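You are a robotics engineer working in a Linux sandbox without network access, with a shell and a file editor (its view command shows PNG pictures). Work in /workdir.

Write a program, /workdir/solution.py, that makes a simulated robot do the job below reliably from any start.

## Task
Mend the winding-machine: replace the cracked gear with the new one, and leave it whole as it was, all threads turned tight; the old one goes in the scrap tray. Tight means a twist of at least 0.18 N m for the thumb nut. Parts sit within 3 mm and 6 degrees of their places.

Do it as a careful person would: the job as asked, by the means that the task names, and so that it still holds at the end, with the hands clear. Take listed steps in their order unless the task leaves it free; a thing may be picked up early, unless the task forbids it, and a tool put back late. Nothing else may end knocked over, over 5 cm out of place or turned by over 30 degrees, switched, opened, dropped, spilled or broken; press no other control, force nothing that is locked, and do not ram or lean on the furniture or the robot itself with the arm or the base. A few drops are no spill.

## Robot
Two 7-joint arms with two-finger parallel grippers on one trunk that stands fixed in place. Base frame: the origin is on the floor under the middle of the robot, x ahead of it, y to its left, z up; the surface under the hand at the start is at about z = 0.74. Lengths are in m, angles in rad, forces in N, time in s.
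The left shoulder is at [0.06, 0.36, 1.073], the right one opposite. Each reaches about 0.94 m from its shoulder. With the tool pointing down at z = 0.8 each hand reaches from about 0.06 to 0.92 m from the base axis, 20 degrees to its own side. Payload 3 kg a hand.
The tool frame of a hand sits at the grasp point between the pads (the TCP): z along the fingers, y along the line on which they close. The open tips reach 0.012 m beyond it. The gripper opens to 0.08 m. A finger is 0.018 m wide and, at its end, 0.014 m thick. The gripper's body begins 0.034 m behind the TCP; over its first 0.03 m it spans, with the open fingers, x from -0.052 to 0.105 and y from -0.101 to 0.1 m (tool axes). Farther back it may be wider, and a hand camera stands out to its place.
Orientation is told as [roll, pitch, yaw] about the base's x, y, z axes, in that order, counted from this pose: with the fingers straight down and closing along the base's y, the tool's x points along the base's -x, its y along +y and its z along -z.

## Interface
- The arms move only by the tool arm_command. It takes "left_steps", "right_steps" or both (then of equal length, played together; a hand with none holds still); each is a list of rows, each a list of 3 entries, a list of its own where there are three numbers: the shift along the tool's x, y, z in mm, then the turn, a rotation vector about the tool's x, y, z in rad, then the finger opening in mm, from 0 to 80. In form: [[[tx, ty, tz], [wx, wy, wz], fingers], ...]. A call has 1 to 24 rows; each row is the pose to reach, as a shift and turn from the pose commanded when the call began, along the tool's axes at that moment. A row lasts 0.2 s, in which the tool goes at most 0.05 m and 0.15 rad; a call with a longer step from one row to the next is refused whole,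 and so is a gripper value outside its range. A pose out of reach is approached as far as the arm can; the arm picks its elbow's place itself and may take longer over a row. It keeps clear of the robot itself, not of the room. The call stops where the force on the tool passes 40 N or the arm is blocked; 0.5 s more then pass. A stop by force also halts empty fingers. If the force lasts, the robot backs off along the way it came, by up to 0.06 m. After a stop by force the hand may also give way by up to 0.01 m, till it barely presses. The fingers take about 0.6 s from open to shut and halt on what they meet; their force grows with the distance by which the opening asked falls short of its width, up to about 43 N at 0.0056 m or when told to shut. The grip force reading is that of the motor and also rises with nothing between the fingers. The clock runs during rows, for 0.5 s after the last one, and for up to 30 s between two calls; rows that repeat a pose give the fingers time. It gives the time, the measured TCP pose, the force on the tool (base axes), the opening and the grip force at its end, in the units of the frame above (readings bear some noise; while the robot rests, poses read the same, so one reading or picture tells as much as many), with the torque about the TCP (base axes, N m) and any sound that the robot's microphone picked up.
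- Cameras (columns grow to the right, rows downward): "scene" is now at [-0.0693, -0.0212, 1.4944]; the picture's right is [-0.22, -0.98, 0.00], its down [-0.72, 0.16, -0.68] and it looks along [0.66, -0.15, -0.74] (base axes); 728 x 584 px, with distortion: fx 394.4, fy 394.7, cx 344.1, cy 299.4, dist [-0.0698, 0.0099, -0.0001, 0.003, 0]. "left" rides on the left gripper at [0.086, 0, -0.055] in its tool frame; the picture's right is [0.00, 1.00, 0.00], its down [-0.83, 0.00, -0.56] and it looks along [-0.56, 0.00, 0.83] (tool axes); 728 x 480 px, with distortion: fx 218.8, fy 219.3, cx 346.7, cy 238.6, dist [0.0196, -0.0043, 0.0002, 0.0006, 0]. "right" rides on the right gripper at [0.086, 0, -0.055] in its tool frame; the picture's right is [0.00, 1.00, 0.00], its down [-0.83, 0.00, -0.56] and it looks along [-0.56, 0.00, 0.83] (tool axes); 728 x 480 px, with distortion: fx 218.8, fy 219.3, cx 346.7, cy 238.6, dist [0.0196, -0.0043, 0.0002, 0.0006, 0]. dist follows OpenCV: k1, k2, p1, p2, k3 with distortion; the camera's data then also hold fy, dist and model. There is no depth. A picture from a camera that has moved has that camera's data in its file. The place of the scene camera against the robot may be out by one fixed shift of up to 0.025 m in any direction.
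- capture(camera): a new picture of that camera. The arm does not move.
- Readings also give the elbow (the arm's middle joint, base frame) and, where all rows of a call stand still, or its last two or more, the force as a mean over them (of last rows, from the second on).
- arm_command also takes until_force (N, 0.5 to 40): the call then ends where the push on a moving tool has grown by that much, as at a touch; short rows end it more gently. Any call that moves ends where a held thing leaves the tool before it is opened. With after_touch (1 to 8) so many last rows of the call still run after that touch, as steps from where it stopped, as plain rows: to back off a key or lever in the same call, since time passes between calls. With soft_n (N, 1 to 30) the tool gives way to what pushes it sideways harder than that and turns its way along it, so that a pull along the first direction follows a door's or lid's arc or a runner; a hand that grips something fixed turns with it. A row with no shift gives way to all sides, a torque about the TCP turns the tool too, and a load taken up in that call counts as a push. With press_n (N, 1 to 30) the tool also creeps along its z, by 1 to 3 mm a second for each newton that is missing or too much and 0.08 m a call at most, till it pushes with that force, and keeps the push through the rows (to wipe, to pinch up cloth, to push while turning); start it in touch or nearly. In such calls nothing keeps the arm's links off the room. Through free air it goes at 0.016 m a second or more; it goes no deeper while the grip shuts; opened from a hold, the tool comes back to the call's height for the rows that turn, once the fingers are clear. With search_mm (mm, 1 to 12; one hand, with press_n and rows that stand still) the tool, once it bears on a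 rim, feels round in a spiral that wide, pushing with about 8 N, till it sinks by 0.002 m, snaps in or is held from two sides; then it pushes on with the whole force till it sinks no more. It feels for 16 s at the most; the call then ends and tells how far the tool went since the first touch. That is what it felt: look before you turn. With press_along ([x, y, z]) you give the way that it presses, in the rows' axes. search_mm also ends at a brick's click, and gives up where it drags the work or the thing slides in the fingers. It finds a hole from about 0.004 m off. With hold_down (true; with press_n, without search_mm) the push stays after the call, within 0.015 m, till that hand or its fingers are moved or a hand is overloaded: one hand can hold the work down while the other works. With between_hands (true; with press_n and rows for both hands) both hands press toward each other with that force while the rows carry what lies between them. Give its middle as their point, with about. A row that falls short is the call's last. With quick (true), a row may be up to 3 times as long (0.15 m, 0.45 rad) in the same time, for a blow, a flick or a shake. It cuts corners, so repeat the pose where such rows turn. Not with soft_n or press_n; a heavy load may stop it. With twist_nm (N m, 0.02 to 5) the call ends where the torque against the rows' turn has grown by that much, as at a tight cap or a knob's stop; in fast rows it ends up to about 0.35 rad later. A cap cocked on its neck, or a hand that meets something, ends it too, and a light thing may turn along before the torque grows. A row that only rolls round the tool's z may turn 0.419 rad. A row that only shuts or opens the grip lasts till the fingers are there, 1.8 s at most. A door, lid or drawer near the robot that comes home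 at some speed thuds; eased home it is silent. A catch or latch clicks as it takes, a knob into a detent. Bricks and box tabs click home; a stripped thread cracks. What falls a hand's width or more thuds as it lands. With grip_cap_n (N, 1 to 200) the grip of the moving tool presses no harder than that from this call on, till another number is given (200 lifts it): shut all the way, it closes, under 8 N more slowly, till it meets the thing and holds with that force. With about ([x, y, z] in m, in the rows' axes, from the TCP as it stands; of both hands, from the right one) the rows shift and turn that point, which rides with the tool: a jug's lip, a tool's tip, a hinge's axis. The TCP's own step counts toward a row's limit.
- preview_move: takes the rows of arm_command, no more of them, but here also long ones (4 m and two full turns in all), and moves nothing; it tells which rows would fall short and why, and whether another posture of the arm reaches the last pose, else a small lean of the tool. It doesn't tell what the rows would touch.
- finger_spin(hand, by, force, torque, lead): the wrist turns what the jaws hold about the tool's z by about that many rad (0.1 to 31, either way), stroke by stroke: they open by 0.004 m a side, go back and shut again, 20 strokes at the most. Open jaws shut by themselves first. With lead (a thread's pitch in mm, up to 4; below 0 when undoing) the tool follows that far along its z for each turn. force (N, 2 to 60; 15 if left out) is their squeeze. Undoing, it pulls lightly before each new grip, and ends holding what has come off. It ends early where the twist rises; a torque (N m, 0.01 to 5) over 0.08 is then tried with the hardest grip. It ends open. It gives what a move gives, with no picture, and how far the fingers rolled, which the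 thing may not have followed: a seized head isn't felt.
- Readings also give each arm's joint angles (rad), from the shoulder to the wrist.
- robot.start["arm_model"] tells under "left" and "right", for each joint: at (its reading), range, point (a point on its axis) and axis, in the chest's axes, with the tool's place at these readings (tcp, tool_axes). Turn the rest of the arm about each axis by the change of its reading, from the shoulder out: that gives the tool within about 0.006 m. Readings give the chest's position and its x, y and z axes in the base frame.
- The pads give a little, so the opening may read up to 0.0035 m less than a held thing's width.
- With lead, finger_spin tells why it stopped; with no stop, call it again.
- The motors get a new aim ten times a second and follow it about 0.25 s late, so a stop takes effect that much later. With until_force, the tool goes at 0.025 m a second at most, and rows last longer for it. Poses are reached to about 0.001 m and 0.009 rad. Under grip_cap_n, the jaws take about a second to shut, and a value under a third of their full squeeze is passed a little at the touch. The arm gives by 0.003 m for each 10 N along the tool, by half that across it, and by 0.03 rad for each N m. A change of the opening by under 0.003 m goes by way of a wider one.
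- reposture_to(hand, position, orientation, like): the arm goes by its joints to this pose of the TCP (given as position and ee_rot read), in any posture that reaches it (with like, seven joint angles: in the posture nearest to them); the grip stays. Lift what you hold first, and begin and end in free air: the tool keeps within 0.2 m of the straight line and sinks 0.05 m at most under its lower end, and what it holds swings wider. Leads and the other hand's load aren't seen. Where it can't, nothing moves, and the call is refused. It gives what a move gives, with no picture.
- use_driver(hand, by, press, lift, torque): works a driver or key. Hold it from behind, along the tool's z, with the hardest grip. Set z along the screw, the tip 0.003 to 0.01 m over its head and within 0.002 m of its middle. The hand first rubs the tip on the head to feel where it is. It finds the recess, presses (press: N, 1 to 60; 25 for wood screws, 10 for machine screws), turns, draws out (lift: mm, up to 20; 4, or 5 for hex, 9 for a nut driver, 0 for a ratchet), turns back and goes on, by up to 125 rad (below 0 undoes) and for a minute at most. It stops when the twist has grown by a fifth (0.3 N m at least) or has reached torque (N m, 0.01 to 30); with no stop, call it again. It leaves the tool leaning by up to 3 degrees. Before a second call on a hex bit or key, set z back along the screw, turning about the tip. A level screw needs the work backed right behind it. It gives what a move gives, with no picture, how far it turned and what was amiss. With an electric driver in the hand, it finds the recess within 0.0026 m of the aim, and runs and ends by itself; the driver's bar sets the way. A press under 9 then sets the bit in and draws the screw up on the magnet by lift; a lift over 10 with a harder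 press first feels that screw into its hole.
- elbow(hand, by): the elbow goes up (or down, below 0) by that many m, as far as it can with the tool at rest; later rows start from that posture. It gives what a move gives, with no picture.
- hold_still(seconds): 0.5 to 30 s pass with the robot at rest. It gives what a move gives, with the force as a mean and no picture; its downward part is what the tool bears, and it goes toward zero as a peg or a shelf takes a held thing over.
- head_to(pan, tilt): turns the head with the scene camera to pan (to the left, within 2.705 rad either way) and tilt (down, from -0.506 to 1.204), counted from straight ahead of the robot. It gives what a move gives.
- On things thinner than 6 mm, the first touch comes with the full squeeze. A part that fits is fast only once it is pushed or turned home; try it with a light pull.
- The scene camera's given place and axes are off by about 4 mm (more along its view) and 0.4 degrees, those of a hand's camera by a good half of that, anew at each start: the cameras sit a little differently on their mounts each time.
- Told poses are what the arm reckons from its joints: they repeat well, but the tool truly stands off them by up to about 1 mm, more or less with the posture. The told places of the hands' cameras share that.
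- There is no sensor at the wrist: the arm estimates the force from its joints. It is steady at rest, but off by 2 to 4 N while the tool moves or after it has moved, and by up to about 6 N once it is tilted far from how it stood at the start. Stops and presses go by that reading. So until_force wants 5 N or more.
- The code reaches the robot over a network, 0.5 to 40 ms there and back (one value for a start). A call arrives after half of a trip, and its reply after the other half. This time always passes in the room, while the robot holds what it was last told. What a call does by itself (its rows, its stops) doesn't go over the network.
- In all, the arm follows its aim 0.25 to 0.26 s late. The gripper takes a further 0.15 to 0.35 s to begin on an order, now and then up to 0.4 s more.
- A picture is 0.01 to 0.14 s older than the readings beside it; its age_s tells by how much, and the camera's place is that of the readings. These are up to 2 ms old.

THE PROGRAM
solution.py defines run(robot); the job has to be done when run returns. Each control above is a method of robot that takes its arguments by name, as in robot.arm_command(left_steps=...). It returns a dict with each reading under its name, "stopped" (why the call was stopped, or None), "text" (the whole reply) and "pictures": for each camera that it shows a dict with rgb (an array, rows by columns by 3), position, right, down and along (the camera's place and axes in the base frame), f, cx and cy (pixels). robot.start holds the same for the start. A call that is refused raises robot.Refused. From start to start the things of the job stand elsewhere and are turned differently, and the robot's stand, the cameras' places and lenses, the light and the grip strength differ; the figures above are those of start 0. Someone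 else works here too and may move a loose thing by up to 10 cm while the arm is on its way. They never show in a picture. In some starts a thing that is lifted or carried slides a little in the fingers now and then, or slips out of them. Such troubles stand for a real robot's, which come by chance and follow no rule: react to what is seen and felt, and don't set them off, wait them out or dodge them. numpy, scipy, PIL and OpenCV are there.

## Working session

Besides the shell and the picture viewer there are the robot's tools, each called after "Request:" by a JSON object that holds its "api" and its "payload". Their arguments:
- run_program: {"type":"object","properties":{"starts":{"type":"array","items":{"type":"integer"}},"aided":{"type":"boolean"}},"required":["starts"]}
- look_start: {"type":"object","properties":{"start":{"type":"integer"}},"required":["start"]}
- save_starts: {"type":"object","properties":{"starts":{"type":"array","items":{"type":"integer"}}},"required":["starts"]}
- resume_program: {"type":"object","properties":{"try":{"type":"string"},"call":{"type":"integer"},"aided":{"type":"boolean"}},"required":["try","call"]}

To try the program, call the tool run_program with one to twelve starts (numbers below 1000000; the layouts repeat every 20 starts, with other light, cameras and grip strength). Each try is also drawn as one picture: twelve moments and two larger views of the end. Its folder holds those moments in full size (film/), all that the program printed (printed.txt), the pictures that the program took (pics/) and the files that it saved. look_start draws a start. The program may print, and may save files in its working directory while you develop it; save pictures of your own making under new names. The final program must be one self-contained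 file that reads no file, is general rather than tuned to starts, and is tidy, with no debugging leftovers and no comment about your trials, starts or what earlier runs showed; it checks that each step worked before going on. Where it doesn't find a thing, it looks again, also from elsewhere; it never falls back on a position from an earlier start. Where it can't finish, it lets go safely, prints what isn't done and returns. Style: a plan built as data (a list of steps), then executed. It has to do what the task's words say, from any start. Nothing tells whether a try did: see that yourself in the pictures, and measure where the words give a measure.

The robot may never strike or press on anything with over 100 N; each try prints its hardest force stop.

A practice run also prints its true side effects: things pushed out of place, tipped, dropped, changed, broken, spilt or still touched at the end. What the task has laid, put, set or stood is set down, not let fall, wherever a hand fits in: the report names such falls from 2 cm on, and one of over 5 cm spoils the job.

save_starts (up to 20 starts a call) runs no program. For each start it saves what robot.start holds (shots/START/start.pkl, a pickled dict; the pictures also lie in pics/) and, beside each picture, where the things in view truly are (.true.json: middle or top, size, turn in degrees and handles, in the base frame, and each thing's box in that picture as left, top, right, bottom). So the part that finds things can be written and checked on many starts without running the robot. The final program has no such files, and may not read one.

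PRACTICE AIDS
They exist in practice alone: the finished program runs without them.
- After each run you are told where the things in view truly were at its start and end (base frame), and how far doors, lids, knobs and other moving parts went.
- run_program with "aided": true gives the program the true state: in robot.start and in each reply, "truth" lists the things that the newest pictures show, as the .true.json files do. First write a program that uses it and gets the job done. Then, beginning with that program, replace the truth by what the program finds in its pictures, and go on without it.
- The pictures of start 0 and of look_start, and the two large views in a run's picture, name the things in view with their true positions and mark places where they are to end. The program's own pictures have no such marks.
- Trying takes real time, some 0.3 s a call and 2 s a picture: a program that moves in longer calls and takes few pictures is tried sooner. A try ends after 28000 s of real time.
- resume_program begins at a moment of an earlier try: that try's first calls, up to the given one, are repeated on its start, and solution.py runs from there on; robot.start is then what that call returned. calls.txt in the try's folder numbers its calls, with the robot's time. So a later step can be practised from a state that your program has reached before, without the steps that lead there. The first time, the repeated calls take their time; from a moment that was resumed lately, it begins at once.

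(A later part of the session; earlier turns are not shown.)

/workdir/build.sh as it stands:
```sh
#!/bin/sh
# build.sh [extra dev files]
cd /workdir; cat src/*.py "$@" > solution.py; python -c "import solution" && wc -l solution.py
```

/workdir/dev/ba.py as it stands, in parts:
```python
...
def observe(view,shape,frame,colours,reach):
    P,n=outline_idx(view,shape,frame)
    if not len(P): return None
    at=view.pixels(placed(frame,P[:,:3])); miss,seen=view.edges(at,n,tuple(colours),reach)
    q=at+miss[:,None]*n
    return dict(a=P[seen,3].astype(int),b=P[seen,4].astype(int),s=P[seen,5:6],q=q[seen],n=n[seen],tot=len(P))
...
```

Request:
{"api": "run_program", "payload": {"starts": [186,187,190], "aided": true}}

```text
start 186: the program ran to its end; ended at 599 s after 523 calls; force stops 0; side effects: none; picture: runs/026_start186/film.png
truly, at the start (base frame, m): pinion middle [0.635, -0.093, 0.786], turned -75.0 degrees; gear middle [0.692, -0.332, 0.768], turned 139.0 degrees; gear bridge middle [0.635, -0.05, 0.787], turned -90.0 degrees; crank middle [0.621, -0.012, 0.813], turned 150.0 degrees; winding cone middle [0.635, -0.093, 0.834], turned -75.0 degrees; axle cap middle [0.635, -0.02, 0.811], turned -90.0 degrees; thumb nut middle [0.635, 0.05, 0.799], turned -90.0 degrees; thumb nut middle [0.635, -0.15, 0.799], turned -90.0 degrees; cracked gear middle [0.638, -0.02, 0.786], turned -90.0 degrees; scrap tray top [0.66, 0.285, 0.755], turned -90.0 degrees; scrap tray middle [0.66, 0.285, 0.761], turned -90.0 degrees; winder base middle [0.635, -0.05, 0.782], turned -90.0 degrees; project board middle [0.595, -0.05, 0.745], turned -90.0 degrees; winder leaflet middle [0.886, 0.005, 0.873], turned -90.0 degrees
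truly, at the end (base frame, m): pinion middle [0.635, -0.093, 0.786], turned -77.0 degrees; gear middle [0.692, -0.332, 0.768], turned 139.0 degrees; gear bridge middle [0.635, -0.05, 0.787], turned -90.0 degrees; crank middle [0.621, -0.012, 0.813], turned 150.0 degrees; winding cone middle [0.635, -0.093, 0.834], turned -77.0 degrees; axle cap middle [0.635, -0.02, 0.811], turned -90.0 degrees; thumb nut middle [0.635, 0.05, 0.799], turned -90.0 degrees; thumb nut middle [0.635, -0.15, 0.799], turned -90.0 degrees; cracked gear middle [0.638, -0.02, 0.786], turned -89.0 degrees; scrap tray top [0.66, 0.285, 0.755], turned -90.0 degrees; winder base middle [0.635, -0.05, 0.782], turned -90.0 degrees; project board middle [0.595, -0.05, 0.745], turned -90.0 degrees; winder leaflet middle [0.886, 0.005, 0.873], turned -90.0 degrees; scrap tray middle [0.66, 0.285, 0.761], turned -90.0 degrees
fit crank: the crank is turned from how it stood
The winder is mended.

start 187: the program ran to its end; ended at 674 s after 580 calls; force stops 0; side effects: none; picture: runs/026_start187/film.png
truly, at the start (base frame, m): pinion middle [0.685, -0.193, 0.786], turned -75.0 degrees; gear middle [0.771, -0.483, 0.768], turned -104.0 degrees; gear bridge middle [0.685, -0.15, 0.787], turned -90.0 degrees; crank middle [0.671, -0.112, 0.813], turned 150.0 degrees; winding cone middle [0.685, -0.193, 0.834], turned -75.0 degrees; axle cap middle [0.685, -0.12, 0.811], turned -90.0 degrees; thumb nut middle [0.685, -0.05, 0.799], turned -90.0 degrees; thumb nut middle [0.685, -0.25, 0.799], turned -90.0 degrees; cracked gear middle [0.688, -0.12, 0.786], turned -90.0 degrees; scrap tray top [0.71, 0.185, 0.755], turned -90.0 degrees; scrap tray middle [0.71,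 0.185, 0.761], turned -90.0 degrees; project board middle [0.645, -0.15, 0.745], turned -90.0 degrees; winder base middle [0.685, -0.15, 0.782], turned -90.0 degrees
truly, at the end (base frame, m): pinion middle [0.685, -0.193, 0.786], turned -77.0 degrees; gear middle [0.771, -0.483, 0.768], turned -104.0 degrees; gear bridge middle [0.685, -0.15, 0.787], turned -90.0 degrees; crank middle [0.671, -0.112, 0.813], turned 150.0 degrees; winding cone middle [0.685, -0.193, 0.834], turned -77.0 degrees; axle cap middle [0.685, -0.12, 0.811], turned -90.0 degrees; thumb nut middle [0.685, -0.05, 0.799], turned -90.0 degrees; thumb nut middle [0.685, -0.25, 0.799], turned -90.0 degrees; cracked gear middle [0.688, -0.12, 0.786], turned -90.0 degrees; scrap tray top [0.71, 0.185, 0.755], turned -90.0 degrees; winder base middle [0.685, -0.15, 0.782], turned -90.0 degrees; project board middle [0.645, -0.15, 0.745], turned -90.0 degrees; winder leaflet middle [0.939, -0.05, 0.873], turned -93.0 degrees; scrap tray middle [0.71, 0.185, 0.761], turned -90.0 degrees
fit crank: the crank has slid in the fingers
fit crank: the crank has slid in the fingers
The winder is mended.

start 190: the program ran to its end; ended at 752 s after 656 calls; force stops 0; side effects: none; picture: runs/026_start190/film.png
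truly, at the start (base frame, m): pinion middle [0.485, -0.143, 0.786], turned -75.0 degrees; gear middle [0.472, -0.368, 0.768], turned -81.0 degrees; gear bridge middle [0.485, -0.1, 0.787], turned -90.0 degrees; crank middle [0.471, -0.062, 0.813], turned 150.0 degrees; winding cone middle [0.485, -0.143, 0.834], turned -75.0 degrees; axle cap middle [0.485, -0.07, 0.811], turned -90.0 degrees; thumb nut middle [0.485, 0.0, 0.799], turned -90.0 degrees; thumb nut middle [0.485, -0.2, 0.799], turned -90.0 degrees; cracked gear middle [0.488, -0.07, 0.786], turned -90.0 degrees; scrap tray top [0.51, 0.235, 0.755], turned -90.0 degrees; scrap tray middle [0.51, 0.235, 0.761], turned -90.0 degrees; winder leaflet middle [0.767, -0.176, 0.873], turned -94.0 degrees; winder base middle [0.485, -0.1, 0.782], turned -90.0 degrees; project board middle [0.445, -0.1, 0.745], turned -90.0 degrees
truly, at the end (base frame, m): pinion middle [0.485, -0.142, 0.786], turned -78.0 degrees; gear middle [0.472, -0.368, 0.768], turned -80.0 degrees; gear bridge middle [0.485, -0.1, 0.787], turned -90.0 degrees; crank middle [0.471, -0.062, 0.813], turned 151.0 degrees; winding cone middle [0.485, -0.142, 0.834], turned -78.0 degrees; axle cap middle [0.485, -0.07, 0.811], turned -90.0 degrees; thumb nut middle [0.485, 0.0, 0.799], turned -90.0 degrees; thumb nut middle [0.485, -0.2, 0.799], turned -90.0 degrees; cracked gear middle [0.488, -0.07, 0.786], turned -89.0 degrees; scrap tray top [0.51, 0.235, 0.755], turned -90.0 degrees; winder base middle [0.485, -0.1, 0.782], turned -90.0 degrees; project board middle [0.445, -0.1, 0.745], turned -90.0 degrees; winder leaflet middle [0.767, -0.176, 0.873], turned -94.0 degrees; scrap tray middle [0.51, 0.235, 0.761], turned -90.0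 degrees
fit crank: the crank is turned from how it stood
fit crank: the crank has slid in the fingers
fit crank: the crank has slid in the fingers
fit crank: the crank has slid in the fingers
fit crank: the crank has slid in the fingers
The winder is mended.
```

```bash
cd /workdir && for d in runs/026_*; do echo $d; grep ' X \|SETBACK\|Trace\|INSERTED c[ro]\|press_n' $d/log.txt | sed "s/  */ /g; s/[{}':,]//g; s/\.0 / /g; s/\. r 4 .*/feel/; s/windin -7[456] //; s/turn None//" | cut -c1-100; done
```

```text
runs/026_start186
 99.2 X upset -30 pinion -4 crank 122 cracke -116.0
 154.8 feel
 173.3 INSERTED crank  rel (-0 -0 0.4 y-16.3 t0.2) ERR [-0.1 -0. 1.1] yaw 1.5 tilt 3
 180.5 X result pinion -74 crank 148 cracke -90.0
 191 X upset 26 pinion -136 crank 174 cracke -68.0
 245.3 feel
 259.6 INSERTED crank  rel (0.3 0.4 -0 y22.3 t0.2) ERR [ 0.1 0.5 -1.4] yaw -0.9 tilt 1
 267.4 X result pinion -85 crank 152 cracke -88.0
 278.3 X upset -20 pinion -27 crank 132 cracke -108.0
 336.1 feel
 368.2 feel
 383.8 feel
 389.5 INSERTED crank  rel (0.7 -0.3 1 y-7.3 t0.3) ERR [0.7 0. 3.6] yaw 3.6 tilt 6
 395.9 SETBACK the crank is turned from how it stood
 413.6 INSERTED crank  rel (0.3 0.1 -1 y-4.2 t0.3) ERR [-0.5 -0.3 -1.4] yaw 0.7 tilt 1
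 419.9 X result pinion -72 crank 150 cracke -89.0
 430.9 X upset 33 pinion -164 crank -178 cracke -58.0
 485.9 feel
 510 INSERTED crank  rel (0.4 -0.1 0.5 y32.3 t0.2) ERR [-1.4 -0.1 -1.2] yaw 0.2 tilt 0
 518.6 X result pinion -73 crank 150 cracke -90.0
 577.8 feel
 577.8 INSERTED cone  rel (-4.1 -0.5 2.4 y-0.6 t1.5) ERR [0.7 0.4 4.3] yaw -14.8 tilt 6
 582.6 X result pinion -76 crank 149 windin -77 cracke -90.0
 598.8 X result pinion -77 crank 150 windin -77 cracke -89.0
runs/026_start187
 99.8 X upset -30 pinion -2 crank 121 windin -81 cracke -117.0
 158.8 feel
 161.9 SETBACK the crank has slid in the fingers
 205.6 feel
 230.8 INSERTED crank  rel (0.3 -0.2 -0.1 y34.3 t0.0) ERR [-1.3 0. -1.2] yaw -0.6 tilt 0
 239.6 X result pinion 103 crank 152 windin -81 cracke -148.0
 251.4 X upset 26 pinion 29 crank 178 windin -81 cracke -122.0
 303.7 feel
 326.5 INSERTED crank  rel (0.6 0 0.3 y27.4 t0.1) ERR [-0.2 0.6 1.3] yaw 0.5 tilt 3
 334.8 X result pinion 103 crank 150 windin -81 cracke -149.0
 346 X upset -20 pinion 154 crank 130 windin -81 cracke -168.0
 409 feel
 426.6 INSERTED crank  rel (0.5 0.4 -0.7 y-18.6 t0.1) ERR [-0.3 1.5 -1.6] yaw -3.4 tilt 0
 433.6 X result pinion 96 crank 155 windin -81 cracke -145.0
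 446.3 X upset 33 pinion 2 crank -173 windin -81 cracke -113.0
 497.3 feel
 501.4 SETBACK the crank has slid in the fingers
 551.2 feel
 568.9 INSERTED crank  rel (0.3 0.4 0.3 y-20.8 t0.4) ERR [-0.2 1.9 -0.9] yaw 0.3 tilt 1
 576.4 X result pinion -72 crank 150 windin -81 cracke -90.0
 634.3 feel
 634.3 INSERTED cone  rel (-0.1 -0.6 -0.9 y-1.2 t0.8) ERR [1.6 0.8 0.2] yaw -9.1 tilt 1
 638.5 X result pinion -82 crank 150 windin -82 cracke -89.0
 674.1 X result pinion -77 crank 150 windin -77 cracke -90.0
runs/026_start190
 93.9 X upset -30 pinion -2 crank 121 cracke -117.0
 156.5 feel
 175.4 INSERTED crank  rel (0.9 -0.3 -0.4 y-17.6 t0.2) ERR [ 0.1 0. -1.4] yaw 3.8 tilt 1
 182.8 SETBACK the crank is turned from how it stood
 204 INSERTED crank  rel (-0 0.4 -0.7 y-3.4 t0.1) ERR [-0.3 0.7 -0.7] yaw 0.9 tilt 1
 210.7 X result pinion -73 crank 151 cracke -89.0
 223.7 X upset 26 pinion -146 crank 176 cracke -64.0
 273.5 feel
 298 INSERTED crank  rel (0.1 -0.4 -0.2 y25.5 t0.3) ERR [-1.4 -0.3 -1.4] yaw 0.8 tilt 0
 306.5 X result pinion -77 crank 150 cracke -90.0
 319 X upset -20 pinion -21 crank 130 cracke -110.0
 375.5 feel
 378.9 SETBACK the crank has slid in the fingers
 422.6 feel
 431.7 INSERTED crank  rel (-3.2 0.4 1.6 y-8 t0.2) ERR [-2.2 1.6 3.5] yaw 0.4 tilt 4
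 438.4 X result pinion -80 crank 150 cracke -90.0
 451.9 X upset 33 pinion -165 crank -177 cracke -58.0
 507.2 feel
 511.1 SETBACK the crank has slid in the fingers
 556.9 feel
 560.4 SETBACK the crank has slid in the fingers
 603.7 feel
 608 SETBACK the crank has slid in the fingers
 653.7 feel
 678 INSERTED crank  rel (-0.1 -0.8 0.3 y33.3 t0.1) ERR [-0.4 -0.7 -1.1] yaw 1.6 tilt 0
 687.1 X result pinion -71 crank 149 cracke -91.0
 730.4 INSERTED cone  rel (0.3 0.2 -0.4 y0 t0.2) ERR [ 0.6 -0.4 -0.2] yaw -14.7 tilt 1
 733.2 X result pinion -72 crank 149 cracke -91.0
 751.8 X result pinion -78 crank 151 windin -78 cracke -89.0
```

```bash
cd /workdir && ./build.sh && wc -l solution.py && awk 'length>120' solution.py | head && grep -n "feel_for_hole" -r src | head -20
```

```text
1656 solution.py
1656 solution.py
src/f_job.py:232:                hand.feel_for_hole(kind.push + 3)
src/d_hand.py:251:    def feel_for_hole(self, force):
```

```bash
cd /workdir && cat src/f_job.py
```

```text
# ---------------------------------------------------------------- the job

TRIES = 8
TIGHT = 0.35         # N m; well over what the task asks for
STROKE = 4.55        # rad that the wrist turns a nut in one go
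NIP = 0.35           # rad more after the torque was felt, since that reading is coarse
DRAG = 25 * MM       # by which a part is drawn out of a corner in one go
SLID = (3 * MM, 0.3 * MM, 3 * MM, 0.01, 0.03, 0.03)  # how far a load may have moved in the fingers


class Handling(Bench):
    """Picks parts up and sets them down, and stands up those that have fallen."""

    def take_hold(self, part):
        hand = self.hand
        view = self.locate(part, self.from_close_by)
        if part.kind in (NEW_GEAR, CRACKED_GEAR) and not self.is_mounted(part):
            yaws = yaw_of(part.frame) + np.arange(6) * part.kind.period
            part.frame = pose(*part.frame[:3, 3], hexagon_yaw(view, part.frame, yaws))
        stance = self.stance(part)
        hand.align(raised(stance, above(hand.at, stance)))
        if hand.feel(stance, 12, pace=5 * MM):
            raise astray(part, "is not clear for the fingers")
        hand.align(stance)
        hand.grip(part)

    def lift(self):
        """Draw the load straight up until it is clear of what is under it."""
        hand, part = self.hand, self.hand.load
        if hand.feel(self.cleared(hand.at), part.kind.push, pace=4 * MM):
            raise Setback(f"the {part.name} does not come free")

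    def set_down(self, stance):
        hand, part = self.hand, self.hand.load
        self.travel(raised(stance, CLEARANCE))
        if not hand.feel(raised(stance, -10 * MM), 6, pace=1.5 * MM):
            raise Setback(f"nothing bears the {part.name}")
        rest = stance @ hand.hold
        hand.let_go()
        part.frame = rest
        self.clear_off(part)

    def clear_off(self, part):
        self.hand.go(raised(self.hand.at, part.kind.height - part.kind.grip + 28 * MM))

    def put_aside(self):
        self.travel(raised(self.berth(), CLEARANCE + 3 * MM))
        self.set_down(self.berth([screened(self.look(), self.others())]))

    def stands_ready(self, part, views, found, yaw):
        """Whether a part that was found stands upright, with room to grip it; if so, its frame is set to that."""
        kind, seat = part.kind, self.seat(part)
        frame = kind.resting(yaw=yaw + (wrapped(yaw_of(part.frame) - yaw, kind.period) if kind.period else 0))
        frame = nudged(frame, part.centre[:3, 3] - placed(frame, kind.middle))
        if self.is_mounted(part, frame):
            frame = nudged(frame, gap(frame, seat)[0] * (1, 1, above(frame, seat) < 3 * MM))
        else:
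            frame = raised(frame, -self.relief(2 * MM, but=part).gaps(placed(frame, kind.points)).min())
        upright, fallen = match(views, kind.fallen, frame, STANDING if kind.period else UNTURNED), part.frame
        if upright.weight < found.weight - 0.15:
            return False
        try:
            part.frame = upright.frame
            self.stance(part)
        except Setback:
            part.frame = fallen
            return False
        return True

    def handiest_pinch(self, part):
        relief = self.relief(2 * MM)
        return next((option for option in pinch_options(part.kind, part.frame)
                     if self.has_room(option[0], option[-1], relief)), None)

    def pick_up_as_it_lies(self, part, stance, width, hold, opening):
        hand, over = self.hand, self.cleared(stance, opening)
        self.travel(over, opening)
        hand.align(over)
        if hand.feel(stance, 7) and above(hand.at, stance) > 3 * MM:
            raise Setback(f"the {part.name} is not clear for the fingers")
        hand.pinch(part, width, hold)
        self.lift()

    def way_to_drag(self, part):
        """A frame of the hand whose shut fingertips bear on the part, and a pull toward open ground."""
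        points, tips = placed(part.frame, part.kind.points), hand_points(SHUT)
        own, tight, wide = Relief(points, 0), self.relief(2 * MM, but=part), self.relief(20 * MM, but=part)

        def hindrance(pull):
            blocked = -min(0, tight.gaps(points + pull / 2).min(), tight.gaps(points + pull).min())
            return blocked + abs(points[:, 2] - wide.gaps(points + pull) - self.mat[0, 2]).mean()

        spots = np.random.default_rng(0).permutation(points)[:120]
        spots = spots[np.argsort(norm(spots[:, :2] - part.centre[:2, 3], axis=1) - 4 * spots[:, 2])[:40]]
        for pull, spot in product(sorted(lathe((DRAG / MM, 0), sides=12), key=hindrance)[:3], spots):
            for stance in by_ease(all_round(pose(*spot), 30 * DEG)):
                gaps = own.gaps(placed(stance, tips))
                sunk = raised(stance, -gaps.min() - 2 * MM)
                if tips[gaps.argmin(), 2] < -10 * MM and all(self.has_room(at, SHUT, tight)
                                                             for at in (sunk, nudged(sunk, pull))):
                    return sunk, pull
        raise Cornered(f"the {part.name} lies where the fingers cannot get at it")

    def drag(self, part):
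        hand, (stance, pull) = self.hand, self.way_to_drag(part)
        self.travel(self.cleared(stance, SHUT), SHUT)
        hand.align(raised(stance, above(hand.at, stance)))
        if hand.feel(raised(stance, -6 * MM), 5, pace=1.5 * MM):
            hand.follow([hand.at] * 4 + hand.path(nudged(hand.at, pull), 1.3 * MM), press_n=7)
            part.frame = nudged(part.frame, pull / 2)

    def retrieve(self, part):
        """Find a part that has gone astray and stand it on the mat, a quarter turn at a time if need be."""
        for _ in range(7):
            last = part.frame
            views, found = self.trace(part)
            if part.kind is BRIDGE:
                # Its faces look alike: take it that it has turned no more than it must, and away from the winder.
                outward = gap(self.winder.frame, part.frame)[0] * (1, 1, 0)
                up = outward / (norm(outward) + 20 * MM) + (0, 0, 1)
                part.frame = max((part.frame, part.frame @ BRIDGE_FLIP), key=lambda way: way[:3, 2] @ up)
            if self.stands_ready(part, views, found, yaw_of(last)):
                part.astray = False
                return
            pinch = part.misses < 2 and self.handiest_pinch(part)
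            if pinch:
                views = [screened(view, self.others()) for view in views]
                part.misses += 1
                self.pick_up_as_it_lies(part, *pinch)
                self.set_down(self.berth(views))
                part.misses = 0
            else:
                part.misses = 0
                self.drag(part)
            self.straighten()
        raise Cornered(f"the {part.name} will not stand")

    def straighten(self):
        self.travel(self.cleared(levelled(raised(self.hand.at, 30 * MM))))
        self.hand.unwind()

    def round_up(self, can_wait):
        """Retrieve the parts that are astray. While the winder is being stripped, a cornered one can wait."""
        for part in self.things.values():
            if part.astray and part.kind.pinches:
                try:
                    self.retrieve(part)
                except Cornered:
                    if not can_wait:
                        raise
                self.hand.unwind()
                self.use(self.right)

    def free_hand(self):
        """Put down what the hand holds, and draw it back."""
        hand = self.hand
        try:
            if hand.load:
                self.lift()
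                self.put_aside()
        except (Setback, self.robot.Refused):
            if hand.load:
                hand.feel(raised(hand.at, -0.15), 6)
        hand.let_go()
        self.straighten()


class Job(Handling):
    """The steps of the plan. Each starts from what it sees, so it can be tried again."""

    def take_off(self, part):
        self.round_up(can_wait=True)
        if part.astray and not self.is_mounted(part):
            return
        self.locate_winder()
        self.take_hold(part)
        if part.kind is NUT and self.is_mounted(part):
            self.undo_thread(part)
        self.lift()
        self.put_aside()
        self.locate(part, self.from_close_by)

    def scrap(self, part):
        self.round_up(can_wait=not part.astray)
        tray = self.tray
        if not self.right.reaches(tray.frame):
            if not self.left.reaches(part.frame):
                self.use(self.right)
                self.take_off(part)
            self.use(self.left)
        self.locate(tray, self.from_afar)
        self.take_hold(part)
        self.lift()
        places = all_round(raised(tray.frame, TRAY_FLOOR), 15 * DEG)
        self.set_down(self.easiest([place @ inverse(self.hand.hold) for place in places], part))
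        view = self.locate(tray, self.from_afar)
        found = self.sight([view], part, part.frame)
        if found.share < part.kind.sure or apart(found.frame, tray.frame) > 20 * MM:
            raise Setback(f"the {part.name} does not lie in the tray")
        self.use(self.right)

    def check_hold(self):
        """Note where the load hangs in the fingers, and make sure that it has not slid far."""
        hand, part = self.hand, self.hand.load
        if not part.kind.taper:
            found = match([hand.look().within(hand.at)], part.kind.marks, hand.hold, SLID, (12, 8, 5, 3, 2, 2))
            if above(hand.hold, found.frame) > 2 * MM or apart(hand.hold, found.frame) > 2.5 * MM:
                hand.hold = nudged(hand.hold, gap(hand.hold, found.frame)[0])
        if norm(placed(hand.hold, (0, 0, part.kind.grip))) > 4 * MM:
            raise Setback(f"the {part.name} has slid in the fingers")

    def is_proud(self, part):
        return above(self.hand.at @ self.hand.hold, self.seat(part)) > part.kind.proud

    def insert(self, part, turn):
        """Bring the load onto its seat, turned by so much; where it catches, feel for the way in."""
        hand, kind = self.hand, part.kind
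        places = all_round(turned(self.seat(part), turn), kind.seat_turn)
        home = self.easiest([place @ inverse(hand.hold) for place in places], part)
        self.travel(raised(home, kind.entry + CLEARANCE))
        self.check_hold()
        height = kind.entry + 6 * MM
        for count, probe in enumerate(kind.probes, 1):
            aim = turned(home, probe * DEG)
            hand.align(raised(aim, height))
            hand.feel(raised(aim, -8 * MM), kind.push, pace=1.5 * MM)
            if self.is_proud(part):
                self.check_hold()
            # Feeling round at a wrong turn strains the grip: a mere touch will do if that turn comes again.
            if self.is_proud(part) and (probe == 0 or probe not in kind.probes[count:]):
                hand.go(raised(hand.at, 2 * MM))
                hand.feel_for_hole(kind.push + 3)
            if not self.is_proud(part):
                return
            height = above(hand.at, home) + 3 * MM
            hand.go(raised(hand.at, 3 * MM))
        raise Setback(f"the {part.name} does not go onto its seat")

    def turn_back(self, off):
        """Turn the seated load back by so much, rocking it so that what it drives ends in the middle of its play."""
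        for yaw in np.diff([off / DEG, *self.hand.load.kind.swings, 0]):
            self.hand.twist(yaw * DEG, pace=0.06)

    def confirm(self, part, view, slack=3.5 * DEG):
        """Make sure by a picture that the part sits in its place."""
        seat, kind = self.seat(part), part.kind
        found = self.sight([view], part, pose(*seat[:3, 3], yaw_of(seat if kind.period else part.frame), kind.lean))
        if found.share < kind.sure or apart(found.frame, seat) > 2.5 * MM:
            raise Setback(f"the {part.name} is not seen in its place")
        part.frame = found.frame
        if kind.period and abs(self.askew(part, part.frame, kind.period)) > slack:
            raise Setback(f"the {part.name} is turned from how it stood")

    def fit(self, part, mate=None):
        """Put a part on; if it has a mate, it is turned to engage that, and then back to how it stood."""
        self.round_up(can_wait=False)
        hand, view, turn = self.hand, self.locate_winder(), 0.0
        if mate:
            turn = self.askew(mate, self.sight([view], mate, self.seat(mate)).frame, mate.kind.period)
            turn /= RATIO if mate.kind is PINION else 1
        self.take_hold(part)
        if part.kind is not NUT or not self.is_mounted(part) or self.is_loose(part):
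            self.lift()
            self.insert(part, turn)
        if part.kind is NUT:
            self.tighten(part)
        elif mate:
            self.turn_back(self.askew(part, hand.at @ hand.hold, part.kind.seat_turn))
        hand.let_go()
        self.clear_off(part)
        self.confirm(part, self.locate_winder())

    def regrip(self, nut, stroke):
        """Take the nut anew, with room in the wrist for this stroke."""
        hand = self.hand
        hand.let_go()
        hand.twist(-hand.wound(hand.at) - stroke / 2)
        hand.pinch(nut, nut.kind.width, hand.hold)

    def is_loose(self, nut):
        """Try the nut in the fingers with a light pull."""
        low = self.hand.at
        caught = self.hand.feel(raised(low, 6 * MM), nut.kind.push, pace=2 * MM)
        if caught:
            self.hand.go(low)
        return not caught

    def undo_thread(self, nut):
        engaged = THREAD_LENGTH - above(nut.frame, self.seat(nut))
        for stroke in range(1, 16):
            self.regrip(nut, STROKE)
            self.hand.twist(STROKE, THREAD_PITCH)
            if stroke * STROKE / TURN * THREAD_PITCH > engaged and self.is_loose(nut):
                return
        raise Setback(f"the {nut.name} does not come off")

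    def tighten(self, nut):
        """Run the nut down, the last bit slowly, until three fresh grips in a row find it tight."""
        hand, home = self.hand, raised(self.seat(nut), nut.kind.grip)
        left, slowly, firm = THREAD_LENGTH / THREAD_PITCH * TURN, False, 0
        for _ in range(40):
            stroke, pace = (2.2, 0.1) if slowly else (STROKE, 0.41)
            self.regrip(nut, -stroke)
            stopped = hand.twist(-stroke, THREAD_PITCH * (above(hand.at, home) > MM), pace, twist_nm=TIGHT)
            firm = firm + 1 if slowly and stopped else 0
            if firm == 2:
                hand.twist(-NIP, pace=0.05)
            if firm == 3:
                return
            left -= stroke / (2 if stopped else 1)
            slowly = stopped or left < STROKE
        raise Setback(f"the {nut.name} does not come tight")

    def wind_back(self, cone, gear):
        """Settle the wheels by the cone, and turn them until they stand as they did."""
        self.round_up(can_wait=False)
        for rocked in range(6):
            off = wrapped(self.train_yaw([self.locate_winder()], gear) - yaw_of(gear.seat))
            is_home = abs(off) < 1 * DEG
            if rocked and is_home:
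                return
            self.take_hold(cone)
            self.turn_back(0 if is_home else np.clip(RATIO * off, -1, 1))
            self.hand.let_go()
            self.clear_off(cone)
        raise Setback("the wheels do not turn back")

    def inspect(self, *parts):
        view = self.locate_winder()
        for part in parts:
            self.confirm(part, view, slack=6 * DEG)


PLAN = [
    (Job.survey,),
    (Job.take_off, "cone"),
    (Job.take_off, "cap"),
    (Job.take_off, "crank"),
    (Job.take_off, "first nut"),
    (Job.take_off, "second nut"),
    (Job.take_off, "bridge"),
    (Job.scrap, "cracked gear"),
    (Job.fit, "new gear", "pinion"),
    (Job.fit, "bridge"),
    (Job.fit, "first nut"),
    (Job.fit, "second nut"),
    (Job.fit, "crank", "new gear"),
    (Job.fit, "cap"),
    (Job.fit, "cone"),
    (Job.wind_back, "cone", "new gear"),
    (Job.inspect, "new gear", "first nut", "second nut", "crank", "cap", "cone"),
    (Job.withdraw,),
]


def describe(step):
    return " ".join([step[0].__name__.replace("_", " "), *step[1:2]])


def attempt(job, step):
    """Carry out one step, trying again after a setback; tells whether it was done."""
    action, *names = step
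    for _ in range(TRIES):
        try:
            action(job, *map(job.things.get, names))
            return True
        except (Setback, job.robot.Refused) as trouble:
            print(f"{describe(step)}: {trouble}")
        try:
            job.free_hand()
        except (Setback, job.robot.Refused) as trouble:
            print(f"freeing the hand: {trouble}")
    return False


def run(robot):
    job = Job(robot)
    for done, step in enumerate(PLAN):
        if not attempt(job, step):
            print("Not done:", ", ".join(map(describe, PLAN[done:])))
            attempt(job, PLAN[-1])
            return
    print("The winder is mended.")
```

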